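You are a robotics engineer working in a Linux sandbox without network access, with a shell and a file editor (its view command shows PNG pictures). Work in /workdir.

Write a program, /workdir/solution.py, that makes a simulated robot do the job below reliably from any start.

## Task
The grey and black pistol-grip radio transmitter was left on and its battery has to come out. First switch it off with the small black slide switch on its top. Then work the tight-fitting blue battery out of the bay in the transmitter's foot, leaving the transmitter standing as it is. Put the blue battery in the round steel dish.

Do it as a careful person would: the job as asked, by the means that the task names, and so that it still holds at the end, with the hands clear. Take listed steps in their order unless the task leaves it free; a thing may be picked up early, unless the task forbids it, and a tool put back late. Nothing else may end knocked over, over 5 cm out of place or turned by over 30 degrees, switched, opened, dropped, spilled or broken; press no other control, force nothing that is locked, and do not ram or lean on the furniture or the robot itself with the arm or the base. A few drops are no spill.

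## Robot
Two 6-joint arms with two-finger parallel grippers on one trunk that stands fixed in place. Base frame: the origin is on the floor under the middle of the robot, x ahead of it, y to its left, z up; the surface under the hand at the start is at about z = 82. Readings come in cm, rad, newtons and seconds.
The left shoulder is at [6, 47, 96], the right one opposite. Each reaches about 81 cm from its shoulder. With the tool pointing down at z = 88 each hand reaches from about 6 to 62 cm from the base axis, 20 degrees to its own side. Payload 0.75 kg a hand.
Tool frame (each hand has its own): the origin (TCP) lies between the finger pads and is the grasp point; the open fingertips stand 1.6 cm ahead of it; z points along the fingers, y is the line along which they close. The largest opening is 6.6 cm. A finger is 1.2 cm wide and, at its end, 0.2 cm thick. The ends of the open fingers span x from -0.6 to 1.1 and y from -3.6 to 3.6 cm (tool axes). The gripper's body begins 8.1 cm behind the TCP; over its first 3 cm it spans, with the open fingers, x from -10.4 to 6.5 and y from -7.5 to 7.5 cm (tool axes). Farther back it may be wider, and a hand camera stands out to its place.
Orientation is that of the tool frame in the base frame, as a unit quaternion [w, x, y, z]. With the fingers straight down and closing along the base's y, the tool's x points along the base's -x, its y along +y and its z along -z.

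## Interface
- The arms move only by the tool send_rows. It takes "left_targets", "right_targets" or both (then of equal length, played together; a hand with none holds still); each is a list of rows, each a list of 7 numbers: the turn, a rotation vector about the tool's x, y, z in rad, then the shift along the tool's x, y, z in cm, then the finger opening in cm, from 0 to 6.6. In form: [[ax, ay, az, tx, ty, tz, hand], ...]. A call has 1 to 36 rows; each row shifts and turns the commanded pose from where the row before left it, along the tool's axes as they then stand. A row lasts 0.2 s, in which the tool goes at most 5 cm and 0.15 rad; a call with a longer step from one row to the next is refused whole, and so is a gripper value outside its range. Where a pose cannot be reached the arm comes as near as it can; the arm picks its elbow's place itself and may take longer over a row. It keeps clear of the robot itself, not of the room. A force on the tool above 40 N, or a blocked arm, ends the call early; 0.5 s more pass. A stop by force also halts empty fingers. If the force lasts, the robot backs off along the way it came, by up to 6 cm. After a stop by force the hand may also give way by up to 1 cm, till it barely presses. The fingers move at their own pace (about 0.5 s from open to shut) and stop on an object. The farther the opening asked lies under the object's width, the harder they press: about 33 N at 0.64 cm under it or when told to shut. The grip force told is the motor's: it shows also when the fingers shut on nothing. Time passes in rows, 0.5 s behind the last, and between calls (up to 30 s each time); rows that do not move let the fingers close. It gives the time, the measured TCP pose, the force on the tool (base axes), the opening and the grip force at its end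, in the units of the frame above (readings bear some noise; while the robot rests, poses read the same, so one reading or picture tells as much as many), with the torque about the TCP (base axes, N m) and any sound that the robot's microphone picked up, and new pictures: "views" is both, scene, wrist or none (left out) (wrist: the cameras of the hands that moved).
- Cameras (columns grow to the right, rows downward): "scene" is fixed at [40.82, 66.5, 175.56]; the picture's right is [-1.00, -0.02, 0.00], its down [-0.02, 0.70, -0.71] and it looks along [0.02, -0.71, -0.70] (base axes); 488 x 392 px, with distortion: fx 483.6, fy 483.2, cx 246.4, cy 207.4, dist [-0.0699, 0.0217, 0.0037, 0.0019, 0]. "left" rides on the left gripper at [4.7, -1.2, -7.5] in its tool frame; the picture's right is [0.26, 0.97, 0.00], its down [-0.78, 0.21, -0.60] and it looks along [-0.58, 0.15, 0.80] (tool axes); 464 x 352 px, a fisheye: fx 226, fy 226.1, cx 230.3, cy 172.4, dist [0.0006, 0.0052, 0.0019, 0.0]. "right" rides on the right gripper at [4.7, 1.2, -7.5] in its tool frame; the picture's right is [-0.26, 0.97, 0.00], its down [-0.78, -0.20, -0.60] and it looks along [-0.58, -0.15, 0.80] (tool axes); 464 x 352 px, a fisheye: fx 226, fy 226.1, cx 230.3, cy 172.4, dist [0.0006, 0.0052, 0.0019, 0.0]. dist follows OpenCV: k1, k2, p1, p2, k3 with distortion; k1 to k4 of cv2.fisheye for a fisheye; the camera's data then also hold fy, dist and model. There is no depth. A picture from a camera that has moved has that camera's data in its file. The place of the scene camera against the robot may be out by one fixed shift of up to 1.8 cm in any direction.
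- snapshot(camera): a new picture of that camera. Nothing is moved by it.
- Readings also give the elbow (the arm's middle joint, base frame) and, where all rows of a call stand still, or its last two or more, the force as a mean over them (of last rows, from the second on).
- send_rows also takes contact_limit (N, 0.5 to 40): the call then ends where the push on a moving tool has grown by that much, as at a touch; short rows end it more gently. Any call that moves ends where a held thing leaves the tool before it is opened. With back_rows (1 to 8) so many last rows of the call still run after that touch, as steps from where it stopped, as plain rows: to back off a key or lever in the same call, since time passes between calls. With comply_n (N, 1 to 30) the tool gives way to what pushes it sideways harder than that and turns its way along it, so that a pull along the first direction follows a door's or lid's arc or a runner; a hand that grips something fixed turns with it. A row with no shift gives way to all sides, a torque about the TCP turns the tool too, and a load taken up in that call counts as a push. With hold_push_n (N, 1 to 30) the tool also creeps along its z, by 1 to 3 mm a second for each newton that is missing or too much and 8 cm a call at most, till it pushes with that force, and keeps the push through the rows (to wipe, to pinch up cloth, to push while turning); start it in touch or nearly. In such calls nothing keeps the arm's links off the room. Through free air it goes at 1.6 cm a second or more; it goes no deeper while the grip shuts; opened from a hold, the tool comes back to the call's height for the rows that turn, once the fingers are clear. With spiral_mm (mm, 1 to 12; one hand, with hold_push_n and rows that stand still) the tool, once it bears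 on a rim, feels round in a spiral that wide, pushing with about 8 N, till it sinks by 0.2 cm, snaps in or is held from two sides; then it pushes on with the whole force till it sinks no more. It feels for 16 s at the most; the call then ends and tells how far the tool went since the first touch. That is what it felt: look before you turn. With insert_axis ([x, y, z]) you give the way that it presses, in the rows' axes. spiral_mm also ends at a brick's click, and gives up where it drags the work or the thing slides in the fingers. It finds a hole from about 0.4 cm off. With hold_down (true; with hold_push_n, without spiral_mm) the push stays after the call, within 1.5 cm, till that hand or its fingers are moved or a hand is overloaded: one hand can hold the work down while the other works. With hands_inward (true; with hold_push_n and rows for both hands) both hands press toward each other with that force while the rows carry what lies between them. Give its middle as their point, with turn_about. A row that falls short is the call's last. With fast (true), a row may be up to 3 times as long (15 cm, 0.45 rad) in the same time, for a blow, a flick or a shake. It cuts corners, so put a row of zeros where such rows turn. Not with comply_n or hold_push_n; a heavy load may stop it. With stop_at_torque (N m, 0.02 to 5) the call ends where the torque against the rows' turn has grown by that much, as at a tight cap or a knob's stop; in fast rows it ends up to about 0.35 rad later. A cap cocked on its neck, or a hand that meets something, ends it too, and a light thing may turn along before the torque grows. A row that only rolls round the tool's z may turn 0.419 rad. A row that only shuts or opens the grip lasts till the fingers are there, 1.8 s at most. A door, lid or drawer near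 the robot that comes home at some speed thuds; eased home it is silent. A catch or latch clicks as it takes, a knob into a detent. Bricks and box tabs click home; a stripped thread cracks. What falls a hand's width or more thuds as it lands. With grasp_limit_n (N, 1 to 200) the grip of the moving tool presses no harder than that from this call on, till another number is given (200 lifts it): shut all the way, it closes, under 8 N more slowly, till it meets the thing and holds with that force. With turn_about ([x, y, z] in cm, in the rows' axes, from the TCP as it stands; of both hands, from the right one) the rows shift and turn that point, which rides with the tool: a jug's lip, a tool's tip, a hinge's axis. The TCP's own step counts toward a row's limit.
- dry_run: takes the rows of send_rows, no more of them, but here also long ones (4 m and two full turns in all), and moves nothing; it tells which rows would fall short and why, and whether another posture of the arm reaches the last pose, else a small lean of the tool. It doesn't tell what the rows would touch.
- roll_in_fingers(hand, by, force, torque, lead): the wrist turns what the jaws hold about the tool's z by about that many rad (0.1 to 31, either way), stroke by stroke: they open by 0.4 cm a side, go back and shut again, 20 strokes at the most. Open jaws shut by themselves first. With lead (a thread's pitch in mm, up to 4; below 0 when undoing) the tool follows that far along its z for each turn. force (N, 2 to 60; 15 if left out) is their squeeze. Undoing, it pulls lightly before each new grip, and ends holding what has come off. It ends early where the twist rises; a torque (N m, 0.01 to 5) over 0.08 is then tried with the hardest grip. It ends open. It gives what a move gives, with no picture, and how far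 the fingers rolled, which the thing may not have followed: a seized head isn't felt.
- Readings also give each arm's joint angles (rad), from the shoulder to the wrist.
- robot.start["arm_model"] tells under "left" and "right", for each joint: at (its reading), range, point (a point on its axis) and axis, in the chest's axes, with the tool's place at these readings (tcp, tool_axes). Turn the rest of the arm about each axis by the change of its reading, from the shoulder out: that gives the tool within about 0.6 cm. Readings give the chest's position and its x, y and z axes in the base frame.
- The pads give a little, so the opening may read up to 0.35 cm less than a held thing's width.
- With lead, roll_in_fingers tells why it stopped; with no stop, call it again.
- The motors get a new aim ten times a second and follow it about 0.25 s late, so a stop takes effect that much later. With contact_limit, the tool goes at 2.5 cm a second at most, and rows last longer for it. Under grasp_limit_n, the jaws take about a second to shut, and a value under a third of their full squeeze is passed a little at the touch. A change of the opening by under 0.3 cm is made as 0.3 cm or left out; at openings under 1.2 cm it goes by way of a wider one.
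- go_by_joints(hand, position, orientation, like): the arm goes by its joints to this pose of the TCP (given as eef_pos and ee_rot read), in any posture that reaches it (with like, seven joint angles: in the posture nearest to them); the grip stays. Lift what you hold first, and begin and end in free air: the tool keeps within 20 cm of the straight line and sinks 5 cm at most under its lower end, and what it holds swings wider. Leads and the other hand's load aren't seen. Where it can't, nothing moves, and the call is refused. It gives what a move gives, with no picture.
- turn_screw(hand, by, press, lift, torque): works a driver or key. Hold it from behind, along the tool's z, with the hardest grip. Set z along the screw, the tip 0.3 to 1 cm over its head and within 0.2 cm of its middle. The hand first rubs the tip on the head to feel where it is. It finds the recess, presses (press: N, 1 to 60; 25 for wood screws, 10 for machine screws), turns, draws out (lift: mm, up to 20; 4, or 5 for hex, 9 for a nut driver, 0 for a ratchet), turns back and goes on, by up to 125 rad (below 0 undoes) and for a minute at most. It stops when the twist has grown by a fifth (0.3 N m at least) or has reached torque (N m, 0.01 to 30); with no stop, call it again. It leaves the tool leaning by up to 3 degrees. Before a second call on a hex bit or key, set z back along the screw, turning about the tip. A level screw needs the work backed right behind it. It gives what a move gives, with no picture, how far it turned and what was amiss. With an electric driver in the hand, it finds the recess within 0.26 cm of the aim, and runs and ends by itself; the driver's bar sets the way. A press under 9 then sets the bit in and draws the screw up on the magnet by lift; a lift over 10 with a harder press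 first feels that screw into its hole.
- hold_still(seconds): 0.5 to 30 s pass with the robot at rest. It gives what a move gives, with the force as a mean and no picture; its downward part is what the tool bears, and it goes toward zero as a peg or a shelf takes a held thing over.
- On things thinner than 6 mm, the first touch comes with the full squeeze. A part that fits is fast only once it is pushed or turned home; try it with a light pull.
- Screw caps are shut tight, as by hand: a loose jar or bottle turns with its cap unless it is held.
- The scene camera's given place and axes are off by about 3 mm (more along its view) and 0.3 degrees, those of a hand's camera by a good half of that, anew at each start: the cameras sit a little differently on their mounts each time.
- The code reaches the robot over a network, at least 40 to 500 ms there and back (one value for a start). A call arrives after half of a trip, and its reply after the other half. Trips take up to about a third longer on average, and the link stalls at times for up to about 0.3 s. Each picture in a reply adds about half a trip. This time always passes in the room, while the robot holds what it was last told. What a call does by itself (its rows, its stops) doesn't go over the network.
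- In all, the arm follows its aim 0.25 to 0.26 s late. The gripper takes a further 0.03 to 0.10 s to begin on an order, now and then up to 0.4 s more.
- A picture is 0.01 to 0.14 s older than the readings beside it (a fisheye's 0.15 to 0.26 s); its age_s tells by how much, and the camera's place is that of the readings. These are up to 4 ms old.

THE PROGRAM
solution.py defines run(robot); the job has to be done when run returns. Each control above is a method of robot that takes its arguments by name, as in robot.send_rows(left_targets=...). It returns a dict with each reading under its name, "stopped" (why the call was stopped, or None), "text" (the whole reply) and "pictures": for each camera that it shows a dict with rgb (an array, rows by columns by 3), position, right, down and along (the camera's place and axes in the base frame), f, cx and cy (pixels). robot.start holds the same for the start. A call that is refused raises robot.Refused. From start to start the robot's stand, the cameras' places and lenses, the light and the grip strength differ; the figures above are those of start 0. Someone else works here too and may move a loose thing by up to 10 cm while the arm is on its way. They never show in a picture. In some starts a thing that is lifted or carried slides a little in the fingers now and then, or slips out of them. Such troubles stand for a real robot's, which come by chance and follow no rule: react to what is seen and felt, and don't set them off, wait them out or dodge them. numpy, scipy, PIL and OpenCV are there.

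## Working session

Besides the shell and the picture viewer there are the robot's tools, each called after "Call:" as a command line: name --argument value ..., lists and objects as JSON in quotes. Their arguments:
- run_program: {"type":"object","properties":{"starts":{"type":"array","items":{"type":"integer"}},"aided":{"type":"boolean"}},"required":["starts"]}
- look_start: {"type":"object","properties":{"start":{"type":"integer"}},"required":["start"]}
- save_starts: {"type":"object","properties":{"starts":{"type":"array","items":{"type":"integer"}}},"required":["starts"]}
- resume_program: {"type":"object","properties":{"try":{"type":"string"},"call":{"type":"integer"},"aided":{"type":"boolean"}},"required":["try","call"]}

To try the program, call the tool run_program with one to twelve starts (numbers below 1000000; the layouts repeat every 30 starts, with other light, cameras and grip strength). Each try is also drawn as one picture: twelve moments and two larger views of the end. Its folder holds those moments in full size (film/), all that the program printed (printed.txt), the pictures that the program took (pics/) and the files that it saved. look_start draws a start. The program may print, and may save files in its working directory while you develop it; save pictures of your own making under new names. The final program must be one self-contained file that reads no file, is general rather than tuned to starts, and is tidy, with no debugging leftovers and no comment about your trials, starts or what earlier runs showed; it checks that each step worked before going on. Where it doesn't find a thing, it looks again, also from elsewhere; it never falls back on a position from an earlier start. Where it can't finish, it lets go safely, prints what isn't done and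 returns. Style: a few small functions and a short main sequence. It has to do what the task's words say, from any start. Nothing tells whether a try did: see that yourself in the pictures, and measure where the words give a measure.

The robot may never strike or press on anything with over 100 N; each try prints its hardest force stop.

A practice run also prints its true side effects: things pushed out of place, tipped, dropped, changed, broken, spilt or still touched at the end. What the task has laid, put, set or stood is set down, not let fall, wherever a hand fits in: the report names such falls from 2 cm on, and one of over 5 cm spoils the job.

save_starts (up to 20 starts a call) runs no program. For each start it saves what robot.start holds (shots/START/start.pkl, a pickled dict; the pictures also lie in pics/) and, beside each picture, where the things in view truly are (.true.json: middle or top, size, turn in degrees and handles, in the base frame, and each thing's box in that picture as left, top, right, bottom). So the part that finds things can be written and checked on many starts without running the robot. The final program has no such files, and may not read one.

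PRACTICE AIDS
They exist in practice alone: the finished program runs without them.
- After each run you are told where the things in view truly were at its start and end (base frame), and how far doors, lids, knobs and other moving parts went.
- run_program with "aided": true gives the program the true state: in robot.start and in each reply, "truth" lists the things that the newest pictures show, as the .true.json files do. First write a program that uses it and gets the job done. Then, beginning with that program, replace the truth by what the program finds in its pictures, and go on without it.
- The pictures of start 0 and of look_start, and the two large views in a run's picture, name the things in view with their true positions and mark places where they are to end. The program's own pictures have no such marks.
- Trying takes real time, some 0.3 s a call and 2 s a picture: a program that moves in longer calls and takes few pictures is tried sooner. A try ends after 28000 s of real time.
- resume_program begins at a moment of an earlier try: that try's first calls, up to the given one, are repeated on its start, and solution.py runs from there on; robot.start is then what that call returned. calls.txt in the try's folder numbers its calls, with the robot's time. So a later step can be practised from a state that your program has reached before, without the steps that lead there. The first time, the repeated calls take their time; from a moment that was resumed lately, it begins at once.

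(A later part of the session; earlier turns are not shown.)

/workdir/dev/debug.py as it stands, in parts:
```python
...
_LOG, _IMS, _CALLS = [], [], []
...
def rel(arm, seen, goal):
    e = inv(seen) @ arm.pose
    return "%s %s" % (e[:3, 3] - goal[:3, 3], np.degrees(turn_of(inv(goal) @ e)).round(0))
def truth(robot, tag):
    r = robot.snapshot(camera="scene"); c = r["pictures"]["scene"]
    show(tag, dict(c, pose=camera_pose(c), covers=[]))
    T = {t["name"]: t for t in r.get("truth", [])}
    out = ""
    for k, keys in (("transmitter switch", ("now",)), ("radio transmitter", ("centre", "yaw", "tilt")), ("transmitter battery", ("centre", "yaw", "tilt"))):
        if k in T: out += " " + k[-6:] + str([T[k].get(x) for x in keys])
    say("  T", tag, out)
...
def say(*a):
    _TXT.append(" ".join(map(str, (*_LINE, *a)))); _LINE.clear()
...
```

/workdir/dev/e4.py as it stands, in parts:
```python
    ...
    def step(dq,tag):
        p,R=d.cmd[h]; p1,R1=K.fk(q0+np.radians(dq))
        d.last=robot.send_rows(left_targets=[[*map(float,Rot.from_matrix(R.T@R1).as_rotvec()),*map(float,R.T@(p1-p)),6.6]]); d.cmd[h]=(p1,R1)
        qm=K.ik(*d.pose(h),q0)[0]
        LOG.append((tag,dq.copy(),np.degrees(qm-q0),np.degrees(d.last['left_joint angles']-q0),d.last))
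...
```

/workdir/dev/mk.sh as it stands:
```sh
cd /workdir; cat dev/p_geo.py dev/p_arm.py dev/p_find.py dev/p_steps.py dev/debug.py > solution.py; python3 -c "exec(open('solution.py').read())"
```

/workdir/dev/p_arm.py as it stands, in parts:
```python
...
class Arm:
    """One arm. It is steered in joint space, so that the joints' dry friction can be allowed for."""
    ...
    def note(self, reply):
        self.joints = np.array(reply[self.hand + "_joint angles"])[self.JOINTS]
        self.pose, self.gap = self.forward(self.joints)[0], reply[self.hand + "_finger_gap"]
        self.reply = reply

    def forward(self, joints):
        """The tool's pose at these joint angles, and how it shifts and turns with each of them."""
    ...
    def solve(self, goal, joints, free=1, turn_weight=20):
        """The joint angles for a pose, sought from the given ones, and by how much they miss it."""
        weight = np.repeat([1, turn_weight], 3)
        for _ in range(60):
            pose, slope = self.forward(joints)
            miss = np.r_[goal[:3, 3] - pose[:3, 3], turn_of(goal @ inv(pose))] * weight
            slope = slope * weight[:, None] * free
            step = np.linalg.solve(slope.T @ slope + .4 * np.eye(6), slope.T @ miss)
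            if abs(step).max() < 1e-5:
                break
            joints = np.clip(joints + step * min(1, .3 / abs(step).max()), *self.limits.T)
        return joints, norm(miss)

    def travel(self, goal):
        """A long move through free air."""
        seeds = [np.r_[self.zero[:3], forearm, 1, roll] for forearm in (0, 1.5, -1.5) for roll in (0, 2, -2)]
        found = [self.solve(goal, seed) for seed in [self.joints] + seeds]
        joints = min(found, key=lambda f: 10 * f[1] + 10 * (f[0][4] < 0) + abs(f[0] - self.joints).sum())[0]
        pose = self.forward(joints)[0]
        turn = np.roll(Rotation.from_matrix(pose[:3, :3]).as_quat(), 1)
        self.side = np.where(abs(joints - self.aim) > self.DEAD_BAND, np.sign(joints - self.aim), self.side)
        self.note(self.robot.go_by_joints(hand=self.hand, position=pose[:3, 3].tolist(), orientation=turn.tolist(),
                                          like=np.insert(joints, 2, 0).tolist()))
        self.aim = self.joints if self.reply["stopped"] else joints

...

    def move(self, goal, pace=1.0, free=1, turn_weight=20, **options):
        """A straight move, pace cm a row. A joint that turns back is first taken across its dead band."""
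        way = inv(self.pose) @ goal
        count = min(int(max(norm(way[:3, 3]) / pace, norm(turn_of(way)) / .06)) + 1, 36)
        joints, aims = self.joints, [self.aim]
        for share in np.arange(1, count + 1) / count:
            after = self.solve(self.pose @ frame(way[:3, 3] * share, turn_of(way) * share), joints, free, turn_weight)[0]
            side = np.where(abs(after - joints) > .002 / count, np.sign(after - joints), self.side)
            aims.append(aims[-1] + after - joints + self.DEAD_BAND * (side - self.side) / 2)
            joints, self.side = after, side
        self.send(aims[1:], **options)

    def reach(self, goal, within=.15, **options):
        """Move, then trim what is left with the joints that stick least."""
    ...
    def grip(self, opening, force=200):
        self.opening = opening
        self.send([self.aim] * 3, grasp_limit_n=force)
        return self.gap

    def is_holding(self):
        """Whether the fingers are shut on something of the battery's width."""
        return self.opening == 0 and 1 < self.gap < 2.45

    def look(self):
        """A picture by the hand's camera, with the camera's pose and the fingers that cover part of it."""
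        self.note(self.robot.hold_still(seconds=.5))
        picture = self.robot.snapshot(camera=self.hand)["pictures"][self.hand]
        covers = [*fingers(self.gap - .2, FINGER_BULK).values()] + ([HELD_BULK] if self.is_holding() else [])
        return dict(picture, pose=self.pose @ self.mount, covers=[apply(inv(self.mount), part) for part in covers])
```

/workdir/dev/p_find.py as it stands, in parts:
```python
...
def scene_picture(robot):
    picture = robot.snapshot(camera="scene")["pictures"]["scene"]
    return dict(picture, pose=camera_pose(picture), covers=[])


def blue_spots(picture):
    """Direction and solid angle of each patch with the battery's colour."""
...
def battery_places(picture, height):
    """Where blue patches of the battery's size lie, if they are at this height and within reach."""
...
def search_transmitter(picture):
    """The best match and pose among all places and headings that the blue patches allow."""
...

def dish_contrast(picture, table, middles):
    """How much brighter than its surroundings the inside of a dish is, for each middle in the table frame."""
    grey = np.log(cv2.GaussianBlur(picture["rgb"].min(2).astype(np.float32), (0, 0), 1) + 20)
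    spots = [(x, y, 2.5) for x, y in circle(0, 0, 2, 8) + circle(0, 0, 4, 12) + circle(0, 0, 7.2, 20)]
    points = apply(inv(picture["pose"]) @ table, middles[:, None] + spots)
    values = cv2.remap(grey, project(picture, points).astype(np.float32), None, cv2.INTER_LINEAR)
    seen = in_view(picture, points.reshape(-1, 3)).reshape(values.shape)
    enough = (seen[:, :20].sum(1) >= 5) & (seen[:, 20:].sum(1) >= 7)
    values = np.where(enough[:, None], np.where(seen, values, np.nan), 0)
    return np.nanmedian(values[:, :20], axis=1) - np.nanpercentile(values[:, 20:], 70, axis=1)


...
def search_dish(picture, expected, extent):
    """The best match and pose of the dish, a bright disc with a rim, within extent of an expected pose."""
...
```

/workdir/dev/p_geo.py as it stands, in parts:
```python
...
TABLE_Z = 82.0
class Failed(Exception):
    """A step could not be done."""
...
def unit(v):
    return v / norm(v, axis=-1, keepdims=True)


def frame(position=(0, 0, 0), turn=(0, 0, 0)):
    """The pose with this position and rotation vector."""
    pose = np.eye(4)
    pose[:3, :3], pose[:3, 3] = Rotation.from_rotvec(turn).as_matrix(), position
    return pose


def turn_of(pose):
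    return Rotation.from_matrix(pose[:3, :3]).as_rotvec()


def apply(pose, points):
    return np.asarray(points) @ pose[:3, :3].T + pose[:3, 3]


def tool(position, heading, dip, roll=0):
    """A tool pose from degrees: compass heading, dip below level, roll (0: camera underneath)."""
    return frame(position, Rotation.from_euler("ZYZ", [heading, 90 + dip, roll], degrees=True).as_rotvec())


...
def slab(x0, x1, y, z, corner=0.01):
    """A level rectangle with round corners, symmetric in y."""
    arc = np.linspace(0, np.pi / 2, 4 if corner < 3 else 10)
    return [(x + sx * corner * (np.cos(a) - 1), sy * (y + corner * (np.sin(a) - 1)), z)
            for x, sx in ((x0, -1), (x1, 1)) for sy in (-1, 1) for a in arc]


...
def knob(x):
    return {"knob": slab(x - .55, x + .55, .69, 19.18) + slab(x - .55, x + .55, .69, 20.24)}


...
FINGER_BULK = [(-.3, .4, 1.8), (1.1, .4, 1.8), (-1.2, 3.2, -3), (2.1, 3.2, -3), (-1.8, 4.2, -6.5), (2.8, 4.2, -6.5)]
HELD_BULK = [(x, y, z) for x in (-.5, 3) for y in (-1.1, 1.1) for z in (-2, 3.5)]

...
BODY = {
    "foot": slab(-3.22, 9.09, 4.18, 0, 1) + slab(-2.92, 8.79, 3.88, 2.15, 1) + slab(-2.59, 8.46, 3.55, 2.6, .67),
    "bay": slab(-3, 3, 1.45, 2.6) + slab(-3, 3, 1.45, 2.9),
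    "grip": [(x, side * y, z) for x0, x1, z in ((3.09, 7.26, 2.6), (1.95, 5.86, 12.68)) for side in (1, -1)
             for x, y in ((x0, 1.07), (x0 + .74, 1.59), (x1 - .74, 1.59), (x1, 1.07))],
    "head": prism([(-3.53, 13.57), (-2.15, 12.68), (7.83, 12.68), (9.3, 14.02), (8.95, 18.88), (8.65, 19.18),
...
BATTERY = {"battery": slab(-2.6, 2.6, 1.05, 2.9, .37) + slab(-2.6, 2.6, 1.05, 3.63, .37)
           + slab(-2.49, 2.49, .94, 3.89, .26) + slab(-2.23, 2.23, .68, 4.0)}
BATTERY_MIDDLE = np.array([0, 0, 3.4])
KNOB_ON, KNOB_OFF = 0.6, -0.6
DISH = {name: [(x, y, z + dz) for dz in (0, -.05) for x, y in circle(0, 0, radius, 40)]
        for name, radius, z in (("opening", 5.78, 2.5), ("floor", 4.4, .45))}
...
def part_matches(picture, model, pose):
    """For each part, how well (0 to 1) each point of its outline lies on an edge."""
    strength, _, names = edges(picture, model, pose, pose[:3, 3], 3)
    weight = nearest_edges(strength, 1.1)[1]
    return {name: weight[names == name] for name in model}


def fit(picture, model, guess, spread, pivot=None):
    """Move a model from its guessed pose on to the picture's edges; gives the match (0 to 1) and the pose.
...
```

```bash
cd /workdir && cp -r dev dev_bak_010 && python3 - <<'E'
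s=open('dev/p_arm.py').read()
s=s.replace('''        weight = np.repeat([1, turn_weight], 3)
''','''        weight = np.repeat([1, turn_weight], 3)
        low, high = np.minimum(self.limits[:, 0], joints), np.maximum(self.limits[:, 1], joints)
''')
s=s.replace("abs(step).max()), *self.limits.T)","abs(step).max()), low, high)")
a=s.index('    def travel'); b=s.index('    def move')
s=s[:a]+'''    def posture(self, goal):
        """Like solve, but from anywhere: the nearest posture that has the wrist bent forward."""
        seeds = [np.r_[self.zero[:3], forearm, 1, roll] for forearm in (0, 1.5, -1.5) for roll in (0, 2, -2)]
        found = [self.solve(goal, seed) for seed in [self.joints] + seeds]
        return min(found, key=lambda f: 10 * f[1] + 10 * (f[0][4] < 0) + abs(f[0] - self.joints).sum())

    def command(self, control, aim, **arguments):
        """Give the robot an order that ends at the joint angles aim; a stop that was not asked for is a failure."""
        try:
            self.note(control(**arguments))
        except self.robot.Refused as refusal:
            raise Failed(f"a move was refused ({refusal})")
        self.aim = self.joints if self.stopped else aim
        if self.stopped and "contact_limit" not in arguments:
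            raise Failed(f"a move was stopped ({self.stopped})")

    def travel(self, goal):
        """A long move through free air."""
        joints = self.posture(goal)[0]
        pose = self.forward(joints)[0]
        turn = np.roll(Rotation.from_matrix(pose[:3, :3]).as_quat(), 1)
        self.side = np.where(abs(joints - self.aim) > self.DEAD_BAND, np.sign(joints - self.aim), self.side)
        self.command(self.robot.go_by_joints, joints, hand=self.hand, position=pose[:3, 3].tolist(),
                     orientation=turn.tolist(), like=np.insert(joints, 2, 0).tolist())

    def send(self, aims, **options):
        poses = [self.forward(aim)[0] for aim in [self.aim, *aims]]
        steps = [inv(before) @ after for before, after in zip(poses, poses[1:])]
        rows = [np.r_[turn_of(step), step[:3, 3], self.opening].tolist() for step in steps]
        self.command(self.robot.send_rows, aims[-1], **{self.hand + "_targets": rows}, **options)

'''+s[b:]
s=s.replace("        self.reply = reply\n","        self.stopped = reply.get(\"stopped\")\n")
open('dev/p_arm.py','w').write(s)

s=open('dev/p_geo.py').read()
s=s.replace('''BATTERY_MIDDLE = ''','''LOOSE_BATTERIES = [{"battery": [point for inset, z in ((0, .37), (.11, .11), (.37, 0)) for level in (z, height - z)
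                                for point in slab(inset - 2.6, 2.6 - inset, width / 2 - inset, level, .38 - inset)]}
                   for width, height in ((2.1, 1.4), (1.4, 2.1))]
BATTERY_MIDDLE = ''')
s=s.replace('''HELD_BULK = ''','''HAND_BULK = [(x, y, z) for x in np.linspace(-10.4, 6.5, 8) for y in np.linspace(-7.5, 7.5, 7) for z in (-8.1, -11, -15)]
HELD_BULK = ''')
open('dev/p_geo.py','w').write(s)

s=open('dev/p_find.py').read()
s=s.replace('''def dish_contrast''','''def search_battery(picture, near):
    """The best match, pose and model of the battery lying on the table, flat or on edge, close to a point."""
    found = [(0, None, None)]
    for place in battery_places(picture, TABLE_Z + 1):
        if norm((place - near)[:2]) < 22:
            for model in LOOSE_BATTERIES:
                for heading in np.arange(6) * np.pi / 6:
                    guess = frame(place - [0, 0, 1], (0, 0, heading))
                    found.append((*fit(picture, model, guess, [.02, .02, .3, .6, .6, .6]), model))
    return max(found, key=lambda item: item[0])


def dish_contrast''')
open('dev/p_find.py','w').write(s)
E
cat > dev/p_steps.py <<'E'


def upright(pose):
    """The pose with its tilt taken out."""
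    return frame(pose[:3, 3], (0, 0, np.arctan2(pose[1, 0], pose[0, 0])))


def find(arm, search, name):
    """Search the scene camera's picture, and then pictures from several lookouts above the table."""
    side = 1 if arm.hand == "left" else -1
    for lookout in (None, (25, 30, 118, -15), (28, 15, 118, -25), (30, 35, 115, 15)):
        pictures = []
        if lookout:
            x, y, z, heading = lookout
            arm.travel(tool((x, side * y, z), side * heading, 80))
            pictures = [arm.look()]
        for picture in [scene_picture(arm.robot)] + pictures:
            match, pose = search(picture)
            note("find " + name, picture, None, pose, match)
            if match > .58:
                return upright(pose)
    raise Failed(f"the {name} is not to be seen")


def locate(arm, model, guess, rough=False):
    """Where the hand's camera sees a model that is expected near guess."""
    picture = arm.look()
    spread = [.07] * 3 + [1.2] * 3 if rough else [.025] * 3 + [.4] * 3
    found = [fit(picture, model, guess, spread, arm.pose[:3, 3])]
    if "battery" in model and (rough or found[0][0] < .5):
        eye, middle = picture["pose"][:3, 3], np.mean(model["battery"], 0)
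        expected = unit(apply(guess, middle) - eye)
        for direction in [direction for direction, _ in blue_spots(picture) if direction @ expected > .95][:4]:
            for roll in (0, -.1, .1):
                aimed = frame(eye, np.cross(expected, direction) + roll * direction) @ frame(-eye) @ guess
                found.append(fit(picture, model, aimed, [.06] * 3 + [.8] * 3, apply(aimed, middle)))
    match, pose = max(found, key=lambda item: item[0])
    note("rough" if rough else "fine", picture, model, pose, match, arm, guess)
    if match < (.55 if rough else .45):
        raise Failed("the hand's camera does not see it where it should be")
    return pose, picture


def close_in(arm, model, seen, goal, offsets):
    """Bring the tool to a goal in the model's frame by way of the offsets, looking after every move."""
    for offset in offsets:
        target, allowed = frame(offset) @ goal, max(.35, .2 * norm(offset))
        for _ in range(4):
            arm.reach(seen @ target, within=allowed / 2.5)
            seen, _ = locate(arm, model, seen)
            miss = norm(((inv(seen) @ arm.pose)[:3, 3] - target[:3, 3]) * [1, 1, 2])
            if miss < allowed:
                break
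        say("  at", rel(arm, seen, target))
        if miss > 2.5 * allowed:
            raise Failed("the hand does not get there")
    return seen


def let_go(arm):
    """Set down what the fingers carry, open them and draw the hand back."""
    if arm.is_holding():
        arm.move(frame((0, 0, -.5)) @ arm.pose)
        arm.move(frame((0, 0, -14)) @ arm.pose, pace=.4, contact_limit=12)
    arm.grip(min(max(arm.gap + 1.8, 3.8), 6.6))
    arm.move(arm.pose @ frame((0, 0, -9)), pace=1.5)
    arm.grip(6.6)


def retry(step, arm, *arguments):
    """Do a step; if it goes wrong, draw the hand back and begin it anew."""
    for last in (False, False, False, True):
        try:
            return step(arm, *arguments)
        except Failed as trouble:
            if last:
                raise
            print(f"{step.__name__}: {trouble}; trying again")
            truth(arm.robot, "trouble")
            let_go(arm)


# ---------------------------------------------------------------- the steps

# Tool poses in the transmitter's frame.
HOLD = tool((4.45, -.7, 8.5), 90, 13, -7)
PINCH = tool((-1.05, 1.19, 19.66), -90, 25, 202)
RIGHT_CLEAR = tool((-4, -24, 20), 75, 25)
LEFT_CLEAR = tool((-6, 22, 24), -65, 25)
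CARRY_HEIGHT = 6.8


def hold_transmitter(arm):
    """Take the transmitter by its grip, below the trigger and the wheel; gives its pose."""
    place = find(arm, search_transmitter, "transmitter")
    arm.travel(place @ RIGHT_CLEAR)
    match, newer = search_transmitter(scene_picture(arm.robot))
    place = upright(newer) if match > .65 else place
    arm.travel(place @ tool((3, -13, 13), 90, 20))
    seen, _ = locate(arm, BODY | BATTERY, place, rough=True)
    close_in(arm, BODY | BATTERY, seen, HOLD, [(0, -7, 2), (0, -4, .5), (0, 0, 0)])
    if not 3.4 < arm.grip(0, force=25) < 4.7:
        raise Failed("the grip is not between the fingers")
    return place


def knob_position(picture, seen):
    say("  knob", np.array([part_matches(picture, BODY | knob(x), seen)["knob"].sum() for x in np.linspace(KNOB_OFF, KNOB_ON, 7)]).round())
    return max(np.linspace(KNOB_OFF, KNOB_ON, 13),
               key=lambda x: part_matches(picture, BODY | knob(x), seen)["knob"].sum())


def switch_off(arm, place):
    """Pinch the knob toward the head's front face, which puts no net force on the transmitter."""
    arm.travel(place @ tool((-2, 12, 26), -85, 25, 195))
    seen, _ = locate(arm, BODY | BATTERY, place, rough=True)
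    seen = close_in(arm, BODY | BATTERY, seen, PINCH, [(0, 5, 4), (0, 1, 2.2), (0, 0, .8), (0, 0, 0)])
    arm.grip(0, force=12)
    say("  pinch gap", arm.gap, "click" in _CALLS[-1][2]["text"])
    arm.grip(6.6)
    arm.reach(seen @ frame((0, 1, 2.5)) @ PINCH, within=.5)
    seen, picture = locate(arm, BODY | BATTERY, seen)
    if knob_position(picture, seen) > KNOB_OFF + .25:
        raise Failed("the switch is not off")
    arm.move(seen @ frame((0, 8, 6)) @ PINCH, pace=2)


def bay_grasp(arm, seen):
    """The grasp above the bay's walls, turned just so far that the shoulder keeps off its limit."""
    for skew in range(0, -11, -2):
        grasp = tool((-.7, 0, 4.65), skew, 25)
        if arm.solve(seen @ grasp, arm.joints)[0][1] < arm.limits[1, 1] - .1:
            break
    say("  skew", skew)
    return grasp


def pull_battery(arm, place):
    """Grip the battery, ease it up out of the bay and draw it out under the trigger."""
    arm.travel(place @ tool((-12, 0, 11), 0, 28))
    seen, _ = locate(arm, BODY | BATTERY, place, rough=True)
    grasp = bay_grasp(arm, seen)
    arm.grip(4.4)
    seen = close_in(arm, BODY | BATTERY, seen, grasp, [(-7, 0, 3), (-3, 0, 1.5), (0, 0, .6), (0, 0, 0)])
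    arm.grip(0)
    say("  take gap", arm.gap)
    for _ in range(8):
        if not arm.is_holding():
            raise Failed("the battery is not between the fingers")
        arm.move(frame(seen[:3, 2] * .6) @ arm.pose, pace=.3)
        seen, _ = locate(arm, BODY, seen)
        say("  lift", rel(arm, seen, grasp), arm.gap)
        if (inv(seen) @ arm.pose)[2, 3] > grasp[2, 3] + .9:
            for goal in (frame((-4, 0, 1.6)) @ grasp, tool((-9, 0, CARRY_HEIGHT), 0, 30)):
                arm.reach(seen @ goal, within=.5)
                seen, _ = locate(arm, BODY, seen)
            arm.reach(seen @ tool((-10, 7, CARRY_HEIGHT), 0, 30), within=.6)
            return seen
    raise Failed("the battery does not come out")


def over_dish(arm, dish, back, height, dip):
    """A tool pose short of the dish's middle, headed so that the wrist stays bent."""
    x, y, _ = dish[:3, 3] - arm.points[0]
    heading = np.arctan2(y, x) + np.radians(33) - np.arctan2(dish[1, 0], dish[0, 0])
    return dish @ frame(turn=(0, 0, heading)) @ tool((-back, 0, height), 0, dip)


def see_dish(arm, dish):
    """Where the dish is now; the hand rises if the battery is in the way of the view."""
    for _ in range(3):
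        picture = arm.look()
        if not arm.is_holding():
            raise Failed("the battery has slipped out")
        match, pose = search_dish(picture, dish, 13)
        note("dish", picture, DISH, pose, match, arm, dish)
        if match > .5:
            return pose
        arm.move(frame((0, 0, 3.5)) @ arm.pose)
    raise Failed("the dish is not to be seen")


def put_in_dish(arm, dish):
    """Carry the battery low over the table, looking at the dish on the way, and set it down in it."""
    dish = see_dish(arm, dish)
    for back, dip in ((4.5, 30), (1.5, 39)):
        for _ in range(8):
            goal = over_dish(arm, dish, back, CARRY_HEIGHT, dip)
            way = (goal - arm.pose)[:3, 3]
            arm.reach(frame(-way * max(0, 1 - 6 / norm(way))) @ goal, within=.4)
            dish = see_dish(arm, dish)
            if norm((over_dish(arm, dish, back, CARRY_HEIGHT, dip) - arm.pose)[:3, 3]) < 1:
                break
    arm.reach(over_dish(arm, dish, .6, 4.6, 39), within=.3)
    arm.move(over_dish(arm, dish, .6, 2.7, 39), pace=.4)
    truth(arm.robot, "down")
    say("  gap", arm.gap)
    arm.grip(3.8)
    arm.move(over_dish(arm, dish, 2, 7, 39))
    arm.move(arm.pose @ frame((0, 0, -5)))
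    note("end", arm.look(), None, None, 0)


def run(robot):
    left, right = Arm(robot, "left"), Arm(robot, "right")
    place = retry(hold_transmitter, right)
    dish = find(left, lambda picture: search_dish(picture, frame((45, 20, TABLE_Z)), 28), "dish")
    left.travel(place @ LEFT_CLEAR)
    retry(switch_off, left, place)
    left.travel(place @ tool((-6, 16, 26), -70, 25, 180))
    left.travel(place @ tool((-16, 14, 22), 0, 30))
    try:
        seen = retry(pull_battery, left, place)
        put_in_dish(left, seen @ inv(place) @ dish)
    except Failed as trouble:
        print("FAILED", trouble)
        truth(robot, "trouble")
        note("trouble", left.look(), None, None, 0)
        let_go(left)
        note("trouble", left.look(), None, None, 0)
    for o in ((-14, 8, 24, 0, 75),):
        left.travel(place @ tool(o[:3], *o[3:]))
        note("survey", left.look(), None, None, 0)
        truth(robot, "survey")
    let_go(right)
    right.travel(place @ RIGHT_CLEAR)
    for arm in (left, right):
        arm.travel(arm.home)
E
sh dev/mk.sh && grep -n "reply" dev/p_arm.py dev/p_steps.py | head
```

```text
dev/p_arm.py:34:    def note(self, reply):
dev/p_arm.py:35:        self.joints = np.array(reply[self.hand + "_joint angles"])[self.JOINTS]
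dev/p_arm.py:36:        self.pose, self.gap = self.forward(self.joints)[0], reply[self.hand + "_finger_gap"]
dev/p_arm.py:37:        self.stopped = reply.get("stopped")
```

Call:
run_program --starts '[3,4,9,13,14,15,16,17,18,19]' --aided true

```text
start 3: the program ran to its end; ended at 163 s after 122 calls; force stops 0; side effects: none; picture: runs/011_start3/film.png
truly, at the start (base frame, cm): transmitter switch middle [52.7, -5.0, 101.8], slid to 1.2 (shut 0.0, open 1.2); radio transmitter middle [54.9, -5.0, 95.1], turned 0.0 degrees; transmitter battery middle [52.1, -5.0, 85.3], turned 0.0 degrees; steel parts dish middle [52.0, 13.0, 83.2], turned -90.0 degrees; lid middle [67.0, 42.0, 98.3], turned -90.0 degrees; front foam wheel middle [61.6, -42.7, 85.0], turned -57.0 degrees
truly, at the end (base frame, cm): transmitter switch middle [51.5, -5.2, 101.8], slid to 0.0 (shut 0.0, open 1.2); radio transmitter middle [54.9, -5.1, 95.1], turned 0.0 degrees; transmitter battery middle [52.1, 13.4, 83.1], turned 2.0 degrees; steel parts dish middle [52.0, 13.0, 83.2], turned -90.0 degrees; lid middle [67.0, 42.0, 98.3], turned -90.0 degrees; front foam wheel middle [61.6, -42.7, 85.0], turned -57.0 degrees; front left steering knuckle middle [62.4, -42.2, 85.0], turned to -0.0 degrees (shut -18.0, open 18.0)
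truly, parts that move: transmitter switch slides from 0 (shut) to 12 (open) mm: 12 at the start, -0 to 12 on the way, 0 at the end; transmitter steering wheel turns from -35 (shut) to 35 (open) degrees: -0 at the start, -0 to -0 on the way, -0 at the end; front left steering knuckle turns from -18 (shut) to 18 (open) degrees: -0 at the start, -0 to -0 on the way, -0 at the end; front left suspension arm turns from 0 (shut) to 4 (open) degrees: -0 at the start, -0 to -0 on the way, -0 at the end; transmitter brake trigger turns from 0 (shut) to 22 (open) degrees: -0 at the start, -0 to -0 on the way, -0 at the end; front belt pulley turns from 0 (shut) to 360 (open) degrees: 1.4 at the start, 1.4 to 1.4 on the way, 1.4 at the end; front right suspension arm turns from 0 (shut) to 4 (open) degrees: -0 at the start, -0 to -0 on the way, -0 at the end; tank lid turns from 0 (shut) to 85 (open) degrees: -0 at the start, -0 to -0 on the way, -0 at the end
calls 122 time [162.8]

start 4: the program ran to its end; ended at 146 s after 122 calls; force stops 0; side effects: none; picture: runs/011_start4/film.png
truly, at the start (base frame, cm): transmitter switch middle [47.7, 0.0, 101.8], slid to 1.2 (shut 0.0, open 1.2); radio transmitter middle [49.9, 0.0, 95.1], turned 0.0 degrees; transmitter battery middle [47.1, 0.0, 85.3], turned 0.0 degrees; steel parts dish middle [47.0, 18.0, 83.2], turned -90.0 degrees; lid middle [62.0, 47.0, 98.3], turned -90.0 degrees; front foam wheel middle [56.6, -37.7, 85.0], turned -57.0 degrees; fuel bottle middle [62.0, 47.0, 90.4], turned -90.0 degrees; exhaust coupler middle [60.5, -43.5, 83.3], turned -90.0 degrees
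truly, at the end (base frame, cm): transmitter switch middle [46.4, 0.1, 101.8], slid to 0.0 (shut 0.0, open 1.2); radio transmitter middle [49.8, 0.2, 95.1], turned 1.0 degrees; transmitter battery middle [47.1, 17.8, 83.1], turned 0.0 degrees; steel parts dish middle [47.0, 18.0, 83.2], turned -90.0 degrees; lid middle [62.0, 47.0, 98.3], turned -90.0 degrees; front foam wheel middle [56.6, -37.7, 85.0], turned -57.0 degrees; fuel bottle middle [62.0, 47.0, 90.4], turned -90.0 degrees; exhaust coupler middle [60.5, -43.5, 83.3], turned -90.0 degrees; front left suspension arm middle [60.2, -36.1, 84.1], turned to -0.0 degrees (shut 0.0, open 4.0); pinion gear middle [60.4, -51.1, 82.4], turned -90.0 degrees; front belt pulley middle [62.1, -41.3, 84.2], turned to 1.4 degrees (shut 0.0, open 360.0); exhaust coupler middle [61.7, -45.0, 83.3], turned -90.0 degrees
truly, parts that move: transmitter switch slides from 0 (shut) to 12 (open) mm: 12 at the start, -0 to 12 on the way, 0 at the end; transmitter steering wheel turns from -35 (shut) to 35 (open) degrees: -0 at the start, -0 to -0 on the way, -0 at the end; front left suspension arm turns from 0 (shut) to 4 (open) degrees: -0 at the start, -0 to -0 on the way, -0 at the end; transmitter brake trigger turns from 0 (shut) to 22 (open) degrees: -0 at the start, -0 to -0 on the way, -0 at the end; front right suspension arm turns from 0 (shut) to 4 (open) degrees: -0 at the start, -0 to -0 on the way, -0 at the end; front belt pulley turns from 0 (shut) to 360 (open) degrees: 1.4 at the start, 1.4 to 1.4 on the way, 1.4 at the end; tank lid turns from 0 (shut) to 85 (open) degrees: -0 at the start, -0 to -0 on the way, -0 at the end; charger start key slides from 0 (shut) to 2 (open) mm: -0 at the start, -0 to -0 on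 the way, -0 at the end
calls 122 time [145.6]

start 9: the program ran to its end; ended at 218 s after 139 calls; force stops 0; side effects: none; picture: runs/011_start9/film.png
truly, at the start (base frame, cm): transmitter switch middle [52.7, -5.0, 101.8], slid to 1.2 (shut 0.0, open 1.2); radio transmitter middle [54.9, -5.0, 95.1], turned 0.0 degrees; transmitter battery middle [52.1, -5.0, 85.3], turned 0.0 degrees; steel parts dish middle [52.0, 13.0, 83.2], turned -90.0 degrees; lid middle [67.0, 42.0, 98.3], turned -90.0 degrees; front foam wheel middle [61.6, -42.7, 85.0], turned -57.0 degrees; front left steering knuckle middle [62.4, -42.2, 85.0], turned to -0.0 degrees (shut -18.0, open 18.0)
truly, at the end (base frame, cm): transmitter switch middle [51.4, -5.0, 101.8], slid to 0.0 (shut 0.0, open 1.2); radio transmitter middle [54.8, -4.9, 95.1], turned 1.0 degrees; transmitter battery middle [52.2, 13.3, 83.1], turned 4.0 degrees; steel parts dish middle [52.0, 13.0, 83.2], turned -90.0 degrees; lid middle [67.0, 42.0, 98.3], turned -90.0 degrees; front foam wheel middle [61.6, -42.7, 85.0], turned -57.0 degrees
truly, parts that move: transmitter switch slides from 0 (shut) to 12 (open) mm: 12 at the start, -0 to 12 on the way, 0 at the end; front left steering knuckle turns from -18 (shut) to 18 (open) degrees: -0 at the start, -0 to -0 on the way, -0 at the end; transmitter steering wheel turns from -35 (shut) to 35 (open) degrees: -0 at the start, -0 to -0 on the way, 0 at the end; front left suspension arm turns from 0 (shut) to 4 (open) degrees: -0 at the start, -0 to -0 on the way, -0 at the end; transmitter brake trigger turns from 0 (shut) to 22 (open) degrees: -0 at the start, -0 to -0 on the way, -0 at the end; front right suspension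 arm turns from 0 (shut) to 4 (open) degrees: -0 at the start, -0 to -0 on the way, -0 at the end; front belt pulley turns from 0 (shut) to 360 (open) degrees: 1.4 at the start, 1.4 to 1.4 on the way, 1.4 at the end; tank lid turns from 0 (shut) to 85 (open) degrees: -0 at the start, -0 to -0 on the way, -0 at the end
calls 139 time [217.7]

start 13: the program ran to its end; ended at 147 s after 117 calls; force stops 0; side effects: none; picture: runs/011_start13/film.png
truly, at the start (base frame, cm): transmitter switch middle [47.7, 0.0, 101.8], slid to 1.2 (shut 0.0, open 1.2); radio transmitter middle [49.9, 0.0, 95.1], turned 0.0 degrees; transmitter battery middle [47.1, 0.0, 85.3], turned 0.0 degrees; steel parts dish middle [47.0, 18.0, 83.2], turned -90.0 degrees; lid middle [62.0, 47.0, 98.3], turned -90.0 degrees; front foam wheel middle [56.6, -37.7, 85.0], turned -57.0 degrees; fuel bottle middle [62.0, 47.0, 90.4], turned -90.0 degrees; front left steering knuckle middle [57.4, -37.2, 85.0], turned to -0.0 degrees (shut -18.0, open 18.0); exhaust coupler middle [60.5, -43.5, 83.3], turned -90.0 degrees
truly, at the end (base frame, cm): transmitter switch middle [46.6, 0.1, 101.8], slid to 0.0 (shut 0.0, open 1.2); radio transmitter middle [50.0, 0.1, 95.1], turned 0.0 degrees; transmitter battery middle [47.0, 17.8, 83.1], turned -3.0 degrees; steel parts dish middle [47.0, 18.0, 83.2], turned -90.0 degrees; lid middle [62.0, 47.0, 98.3], turned -90.0 degrees; front foam wheel middle [56.6, -37.7, 85.0], turned -57.0 degrees; front left steering knuckle middle [57.4, -37.2, 85.0], turned to -0.0 degrees (shut -18.0, open 18.0); exhaust coupler middle [60.5, -43.5, 83.3], turned -90.0 degrees; front left suspension arm middle [60.2, -36.1, 84.1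], turned to -0.0 degrees (shut 0.0, open 4.0); pinion gear middle [60.4, -51.1, 82.4], turned -90.0 degrees; front belt pulley middle [62.1, -41.3, 84.2], turned to 1.4 degrees (shut 0.0, open 360.0); exhaust coupler middle [61.7, -45.0, 83.3], turned -90.0 degrees
truly, parts that move: transmitter switch slides from 0 (shut) to 12 (open) mm: 12 at the start, -0 to 12 on the way, 0 at the end; front left steering knuckle turns from -18 (shut) to 18 (open) degrees: -0 at the start, -0 to -0 on the way, -0 at the end; transmitter steering wheel turns from -35 (shut) to 35 (open) degrees: -0 at the start, -0 to -0 on the way, -0 at the end; front left suspension arm turns from 0 (shut) to 4 (open) degrees: -0 at the start, -0 to -0 on the way, -0 at the end; transmitter brake trigger turns from 0 (shut) to 22 (open) degrees: -0 at the start, -0 to -0 on the way, -0 at the end; front belt pulley turns from 0 (shut) to 360 (open) degrees: 1.4 at the start, 1.4 to 1.4 on the way, 1.4 at the end; front right suspension arm turns from 0 (shut) to 4 (open) degrees: -0 at the start, -0 to -0 on the way, -0 at the end; tank lid turns from 0 (shut) to 85 (open) degrees: -0 at the start, -0 to -0 on the way, -0 at the end
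calls 117 time [147.1]

start 14: the program ran to its end; ended at 190 s after 128 calls; force stops 0; side effects: none; picture: runs/011_start14/film.png
truly, at the start (base frame, cm): transmitter switch middle [47.7, -5.0, 101.8], slid to 1.2 (shut 0.0, open 1.2); radio transmitter middle [49.9, -5.0, 95.1], turned 0.0 degrees; transmitter battery middle [47.1, -5.0, 85.3], turned 0.0 degrees; steel parts dish middle [47.0, 13.0, 83.2], turned -90.0 degrees; lid middle [62.0, 42.0, 98.3], turned -90.0 degrees; front foam wheel middle [56.6, -42.7, 85.0], turned -57.0 degrees; fuel bottle middle [62.0, 42.0, 90.4], turned -90.0 degrees; front left suspension arm middle [60.2, -41.1, 84.1], turned to -0.0 degrees (shut 0.0, open 4.0); exhaust coupler middle [60.5, -48.5, 83.3], turned -90.0 degrees; front belt pulley middle [62.1, -46.3, 84.2], turned to 1.4 degrees (shut 0.0, open 360.0)
truly, at the end (base frame, cm): transmitter switch middle [46.1, -4.9, 101.8], slid to 0.0 (shut 0.0, open 1.2); radio transmitter middle [49.5, -4.9, 95.1], turned 1.0 degrees; transmitter battery middle [46.7, 13.1, 83.1], turned -6.0 degrees; steel parts dish middle [47.0, 13.0, 83.2], turned -90.0 degrees; lid middle [62.0, 42.0, 98.3], turned -90.0 degrees; front foam wheel middle [56.6, -42.7, 85.0], turned -57.0 degrees; fuel bottle middle [62.0, 42.0, 90.4], turned -90.0 degrees; front left suspension arm middle [60.2, -41.1, 84.1], turned to -0.0 degrees (shut 0.0, open 4.0); exhaust coupler middle [60.5, -48.5, 83.3], turned -90.0 degrees; front belt pulley middle [62.1, -46.3, 84.2], turned to 1.4 degrees (shut 0.0, open 360.0); exhaust coupler middle [61.7, -50.0, 83.3], turned -90.0 degrees
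truly, parts that move: transmitter switch slides from 0 (shut) to 12 (open) mm: 12 at the start, -0 to 12 on the way, 0 at the end; front left suspension arm turns from 0 (shut) to 4 (open) degrees: -0 at the start, -0 to -0 on the way, -0 at the end; front belt pulley turns from 0 (shut) to 360 (open) degrees: 1.4 at the start, 1.4 to 1.4 on the way, 1.4 at the end; transmitter steering wheel turns from -35 (shut) to 35 (open) degrees: -0 at the start, -0 to -0 on the way, -0 at the end; transmitter brake trigger turns from 0 (shut) to 22 (open) degrees: -0 at the start, -0 to -0 on the way, -0 at the end; front right suspension arm turns from 0 (shut) to 4 (open) degrees: -0 at the start, -0 to -0 on the way, -0 at the end; front right steering knuckle turns from -18 (shut) to 18 (open) degrees: -0 at the start, -0 to -0 on the way, -0 at the end; tank lid turns from 0 (shut) to 85 (open) degrees: -0 at the start, -0 to -0 on the way, -0 at the end
calls 128 time [189.7]

start 15: the program ran to its end; ended at 145 s after 122 calls; force stops 0; side effects: none; picture: runs/011_start15/film.png
truly, at the start (base frame, cm): transmitter switch middle [52.7, -5.0, 101.8], slid to 1.2 (shut 0.0, open 1.2); radio transmitter middle [54.9, -5.0, 95.1], turned 0.0 degrees; transmitter battery middle [52.1, -5.0, 85.3], turned 0.0 degrees; steel parts dish middle [52.0, 13.0, 83.2], turned -90.0 degrees; lid middle [67.0, 42.0, 98.3], turned -90.0 degrees; front foam wheel middle [61.6, -42.7, 85.0], turned -57.0 degrees
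truly, at the end (base frame, cm): transmitter switch middle [51.7, -4.8, 101.8], slid to 0.0 (shut 0.0, open 1.2); radio transmitter middle [55.1, -4.7, 95.1], turned 1.0 degrees; transmitter battery middle [52.2, 12.9, 83.1], turned -4.0 degrees; steel parts dish middle [52.0, 13.0, 83.2], turned -90.0 degrees; lid middle [67.0, 42.0, 98.3], turned -90.0 degrees; front foam wheel middle [61.6, -42.7, 85.0], turned -57.0 degrees; front left steering knuckle middle [62.4, -42.2, 85.0], turned to -0.0 degrees (shut -18.0, open 18.0)
truly, parts that move: transmitter switch slides from 0 (shut) to 12 (open) mm: 12 at the start, -0 to 12 on the way, 0 at the end; transmitter steering wheel turns from -35 (shut) to 35 (open) degrees: -0 at the start, -0 to -0 on the way, -0 at the end; front left steering knuckle turns from -18 (shut) to 18 (open) degrees: -0 at the start, -0 to -0 on the way, -0 at the end; transmitter brake trigger turns from 0 (shut) to 22 (open) degrees: -0 at the start, -0 to -0 on the way, -0 at the end; front left suspension arm turns from 0 (shut) to 4 (open) degrees: -0 at the start, -0 to -0 on the way, -0 at the end; front belt pulley turns from 0 (shut) to 360 (open) degrees: 1.4 at the start, 1.4 to 1.4 on the way, 1.4 at the end; front right suspension arm turns from 0 (shut) to 4 (open) degrees: -0 at the start, -0 to -0 on the way, -0 at the end; tank lid turns from 0 (shut) to 85 (open) degrees: -0 at the start, -0 to -0 on the way, -0 at the end
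calls 122 time [145.2]

start 16: the program ran to its end; ended at 162 s after 119 calls; force stops 0; side effects: none; picture: runs/011_start16/film.png
truly, at the start (base frame, cm): transmitter switch middle [47.7, 0.0, 101.8], slid to 1.2 (shut 0.0, open 1.2); radio transmitter middle [49.9, 0.0, 95.1], turned 0.0 degrees; transmitter battery middle [47.1, 0.0, 85.3], turned 0.0 degrees; steel parts dish middle [47.0, 18.0, 83.2], turned -90.0 degrees; lid middle [62.0, 47.0, 98.3], turned -90.0 degrees; front foam wheel middle [56.6, -37.7, 85.0], turned -57.0 degrees; fuel bottle middle [62.0, 47.0, 90.4], turned -90.0 degrees; front left steering knuckle middle [57.4, -37.2, 85.0], turned to -0.0 degrees (shut -18.0, open 18.0); exhaust coupler middle [60.5, -43.5, 83.3], turned -90.0 degrees
truly, at the end (base frame, cm): transmitter switch middle [46.7, 0.0, 101.8], slid to 0.0 (shut 0.0, open 1.2); radio transmitter middle [50.1, 0.0, 95.1], turned 1.0 degrees; transmitter battery middle [46.7, 18.1, 83.1], turned 0.0 degrees; steel parts dish middle [47.0, 18.0, 83.2], turned -90.0 degrees; front foam wheel middle [56.6, -37.7, 85.0], turned -57.0 degrees; front left steering knuckle middle [57.4, -37.2, 85.0], turned to -0.0 degrees (shut -18.0, open 18.0); exhaust coupler middle [60.5, -43.5, 83.3], turned -90.0 degrees; front left suspension arm middle [60.2, -36.1, 84.1], turned to -0.0 degrees (shut 0.0, open 4.0); pinion gear middle [60.4, -51.1, 82.4], turned -90.0 degrees; front belt pulley middle [62.1, -41.3, 84.2], turned to 1.4 degrees (shut 0.0, open 360.0); exhaust coupler middle [61.7, -45.0, 83.3], turned -90.0 degrees
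truly, parts that move: transmitter switch slides from 0 (shut) to 12 (open) mm: 12 at the start, -0 to 12 on the way, 0 at the end; front left steering knuckle turns from -18 (shut) to 18 (open) degrees: -0 at the start, -0 to -0 on the way, -0 at the end; transmitter steering wheel turns from -35 (shut) to 35 (open) degrees: -0 at the start, -0 to -0 on the way, -0 at the end; transmitter brake trigger turns from 0 (shut) to 22 (open) degrees: -0 at the start, -0 to -0 on the way, -0 at the end; front left suspension arm turns from 0 (shut) to 4 (open) degrees: -0 at the start, -0 to -0 on the way, -0 at the end; front right suspension arm turns from 0 (shut) to 4 (open) degrees: -0 at the start, -0 to -0 on the way, -0 at the end; front belt pulley turns from 0 (shut) to 360 (open) degrees: 1.4 at the start, 1.4 to 1.4 on the way, 1.4 at the end; tank lid turns from 0 (shut) to 85 (open) degrees: -0 at the start, -0 to -0 on the way, -0 at the end
calls 119 time [161.8]

start 17: the program ran to its end; ended at 191 s after 157 calls; force stops 0; side effects: none; picture: runs/011_start17/film.png
truly, at the start (base frame, cm): transmitter switch middle [47.7, -5.0, 101.8], slid to 1.2 (shut 0.0, open 1.2); radio transmitter middle [49.9, -5.0, 95.1], turned 0.0 degrees; transmitter battery middle [47.1, -5.0, 85.3], turned 0.0 degrees; steel parts dish middle [47.0, 13.0, 83.2], turned -90.0 degrees; lid middle [62.0, 42.0, 98.3], turned -90.0 degrees; front foam wheel middle [56.6, -42.7, 85.0], turned -57.0 degrees; front left steering knuckle middle [57.4, -42.2, 85.0], turned to -0.0 degrees (shut -18.0, open 18.0); fuel bottle middle [62.0, 42.0, 90.4], turned -90.0 degrees; front left suspension arm middle [60.2, -41.1, 84.1], turned to -0.0 degrees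 (shut 0.0, open 4.0); exhaust coupler middle [60.5, -48.5, 83.3], turned -90.0 degrees
truly, at the end (base frame, cm): transmitter switch middle [46.7, -4.9, 101.8], slid to 0.0 (shut 0.0, open 1.2); radio transmitter middle [50.2, -4.9, 95.1], turned 1.0 degrees; transmitter battery middle [47.2, 13.0, 83.1], turned -3.0 degrees; steel parts dish middle [47.0, 13.0, 83.2], turned -90.0 degrees; lid middle [62.0, 42.0, 98.3], turned -90.0 degrees; front foam wheel middle [56.6, -42.7, 85.0], turned -57.0 degrees; front left steering knuckle middle [57.4, -42.2, 85.0], turned to -0.0 degrees (shut -18.0, open 18.0); fuel bottle middle [62.0, 42.0, 90.4], turned -90.0 degrees; front left suspension arm middle [60.2, -41.1, 84.1], turned to -0.0 degrees (shut 0.0, open 4.0); exhaust coupler middle [60.5, -48.5, 83.3], turned -90.0 degrees; front belt pulley middle [62.1, -46.3, 84.2], turned to 1.4 degrees (shut 0.0, open 360.0); exhaust coupler middle [61.7, -50.0, 83.3], turned -90.0 degrees
truly, parts that move: transmitter switch slides from 0 (shut) to 12 (open) mm: 12 at the start, -0 to 12 on the way, 0 at the end; front left steering knuckle turns from -18 (shut) to 18 (open) degrees: -0 at the start, -0 to -0 on the way, -0 at the end; front left suspension arm turns from 0 (shut) to 4 (open) degrees: -0 at the start, -0 to -0 on the way, -0 at the end; transmitter steering wheel turns from -35 (shut) to 35 (open) degrees: -0 at the start, -0 to -0 on the way, -0 at the end; transmitter brake trigger turns from 0 (shut) to 22 (open) degrees: -0 at the start, -0 to -0 on the way, -0 at the end; front belt pulley turns from 0 (shut) to 360 (open) degrees: 1.4 at the start, 1.4 to 1.4 on the way, 1.4 at the end; front right suspension arm turns from 0 (shut) to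 4 (open) degrees: -0 at the start, -0 to -0 on the way, -0 at the end; front right steering knuckle turns from -18 (shut) to 18 (open) degrees: -0 at the start, -0 to -0 on the way, -0 at the end
switch_off: the switch is not off; trying again
calls 157 time [190.6]

start 18: the program ran to its end; ended at 225 s after 207 calls; force stops 0; side effects: transmitter battery was let fall 5 cm into its place; picture: runs/011_start18/film.png
truly, at the start (base frame, cm): transmitter switch middle [52.7, -5.0, 101.8], slid to 1.2 (shut 0.0, open 1.2); radio transmitter middle [54.9, -5.0, 95.1], turned 0.0 degrees; transmitter battery middle [52.1, -5.0, 85.3], turned 0.0 degrees; steel parts dish middle [52.0, 13.0, 83.2], turned -90.0 degrees; lid middle [67.0, 42.0, 98.3], turned -90.0 degrees; front foam wheel middle [61.6, -42.7, 85.0], turned -57.0 degrees; front left steering knuckle middle [62.4, -42.2, 85.0], turned to -0.0 degrees (shut -18.0, open 18.0)
truly, at the end (base frame, cm): transmitter switch middle [51.6, -4.8, 101.8], slid to 0.0 (shut 0.0, open 1.2); radio transmitter middle [55.0, -4.8, 95.1], turned 0.0 degrees; transmitter battery middle [43.1, -0.5, 82.7], turned -3.0 degrees; steel parts dish middle [52.0, 13.0, 83.2], turned -90.0 degrees; lid middle [67.0, 42.0, 98.3], turned -90.0 degrees; front foam wheel middle [61.6, -42.7, 85.0], turned -57.0 degrees; front left steering knuckle middle [62.4, -42.2, 85.0], turned to -0.0 degrees (shut -18.0, open 18.0)
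truly, parts that move: transmitter switch slides from 0 (shut) to 12 (open) mm: 12 at the start, -0 to 12 on the way, 0 at the end; front left steering knuckle turns from -18 (shut) to 18 (open) degrees: -0 at the start, -0 to -0 on the way, -0 at the end; transmitter steering wheel turns from -35 (shut) to 35 (open) degrees: -0 at the start, -0 to -0 on the way, -0 at the end; front left suspension arm turns from 0 (shut) to 4 (open) degrees: -0 at the start, -0 to -0 on the way, -0 at the end; transmitter brake trigger turns from 0 (shut) to 22 (open) degrees: -0 at the start, -0 to -0 on the way, -0 at the end; front belt pulley turns from 0 (shut) to 360 (open) degrees: 1.4 at the start, 1.4 to 1.4 on the way, 1.4 at the end; front right suspension arm turns from 0 (shut) to 4 (open) degrees: -0 at the start, -0 to -0 on the way, -0 at the end; charger start key slides from 0 (shut) to 2 (open) mm: -0 at the start, -0 to -0 on the way, -0 at the end
  STOP 97 send_rows stopped in row 8 (left hand): the held thing left the tool; the commanded pose is now the measured one
pull_battery: a move was stopped (stopped in row 8 (left hand): the held thing left the tool; the commanded pose is now the measured one); trying again
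pull_battery: the battery is not between the fingers; trying again
pull_battery: the battery is not between the fingers; trying again
FAILED the battery is not between the fingers
calls 207 time [225.3]

start 19: the program ran to its end; ended at 198 s after 129 calls; force stops 0; side effects: none; picture: runs/011_start19/film.png
truly, at the start (base frame, cm): transmitter switch middle [47.7, 0.0, 101.8], slid to 1.2 (shut 0.0, open 1.2); radio transmitter middle [49.9, 0.0, 95.1], turned 0.0 degrees; transmitter battery middle [47.1, 0.0, 85.3], turned 0.0 degrees; steel parts dish middle [47.0, 18.0, 83.2], turned -90.0 degrees; lid middle [62.0, 47.0, 98.3], turned -90.0 degrees; front foam wheel middle [56.6, -37.7, 85.0], turned -57.0 degrees; fuel bottle middle [62.0, 47.0, 90.4], turned -90.0 degrees; front left steering knuckle middle [57.4, -37.2, 85.0], turned to -0.0 degrees (shut -18.0, open 18.0); exhaust coupler middle [60.5, -43.5, 83.3], turned -90.0 degrees
truly, at the end (base frame, cm): transmitter switch middle [46.8, 0.0, 101.8], slid to 0.0 (shut 0.0, open 1.2); radio transmitter middle [50.2, 0.0, 95.1], turned 0.0 degrees; transmitter battery middle [47.0, 18.1, 83.1], turned 0.0 degrees; steel parts dish middle [47.0, 18.0, 83.2], turned -90.0 degrees; lid middle [62.0, 47.0, 98.3], turned -90.0 degrees; front foam wheel middle [56.6, -37.7, 85.0], turned -57.0 degrees; fuel bottle middle [62.0, 47.0, 90.4], turned -90.0 degrees; front left steering knuckle middle [57.4, -37.2, 85.0], turned to -0.0 degrees (shut -18.0, open 18.0); exhaust coupler middle [60.5, -43.5, 83.3], turned -90.0 degrees; front left suspension arm middle [60.2, -36.1, 84.1], turned to -0.0 degrees (shut 0.0, open 4.0); pinion gear middle [60.4, -51.1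, 82.4], turned -90.0 degrees; front belt pulley middle [62.1, -41.3, 84.2], turned to 1.4 degrees (shut 0.0, open 360.0); exhaust coupler middle [61.7, -45.0, 83.3], turned -90.0 degrees
truly, parts that move: transmitter switch slides from 0 (shut) to 12 (open) mm: 12 at the start, -0 to 12 on the way, 0 at the end; front left steering knuckle turns from -18 (shut) to 18 (open) degrees: -0 at the start, -0 to -0 on the way, -0 at the end; transmitter steering wheel turns from -35 (shut) to 35 (open) degrees: -0 at the start, -0 to -0 on the way, -0 at the end; front left suspension arm turns from 0 (shut) to 4 (open) degrees: -0 at the start, -0 to -0 on the way, -0 at the end; transmitter brake trigger turns from 0 (shut) to 22 (open) degrees: -0 at the start, -0 to -0 on the way, -0 at the end; front belt pulley turns from 0 (shut) to 360 (open) degrees: 1.4 at the start, 1.4 to 1.4 on the way, 1.4 at the end; front right suspension arm turns from 0 (shut) to 4 (open) degrees: -0 at the start, -0 to -0 on the way, -0 at the end; front right steering knuckle turns from -18 (shut) to 18 (open) degrees: -0 at the start, -0 to -0 on the way, -0 at the end
calls 129 time [197.6]
```

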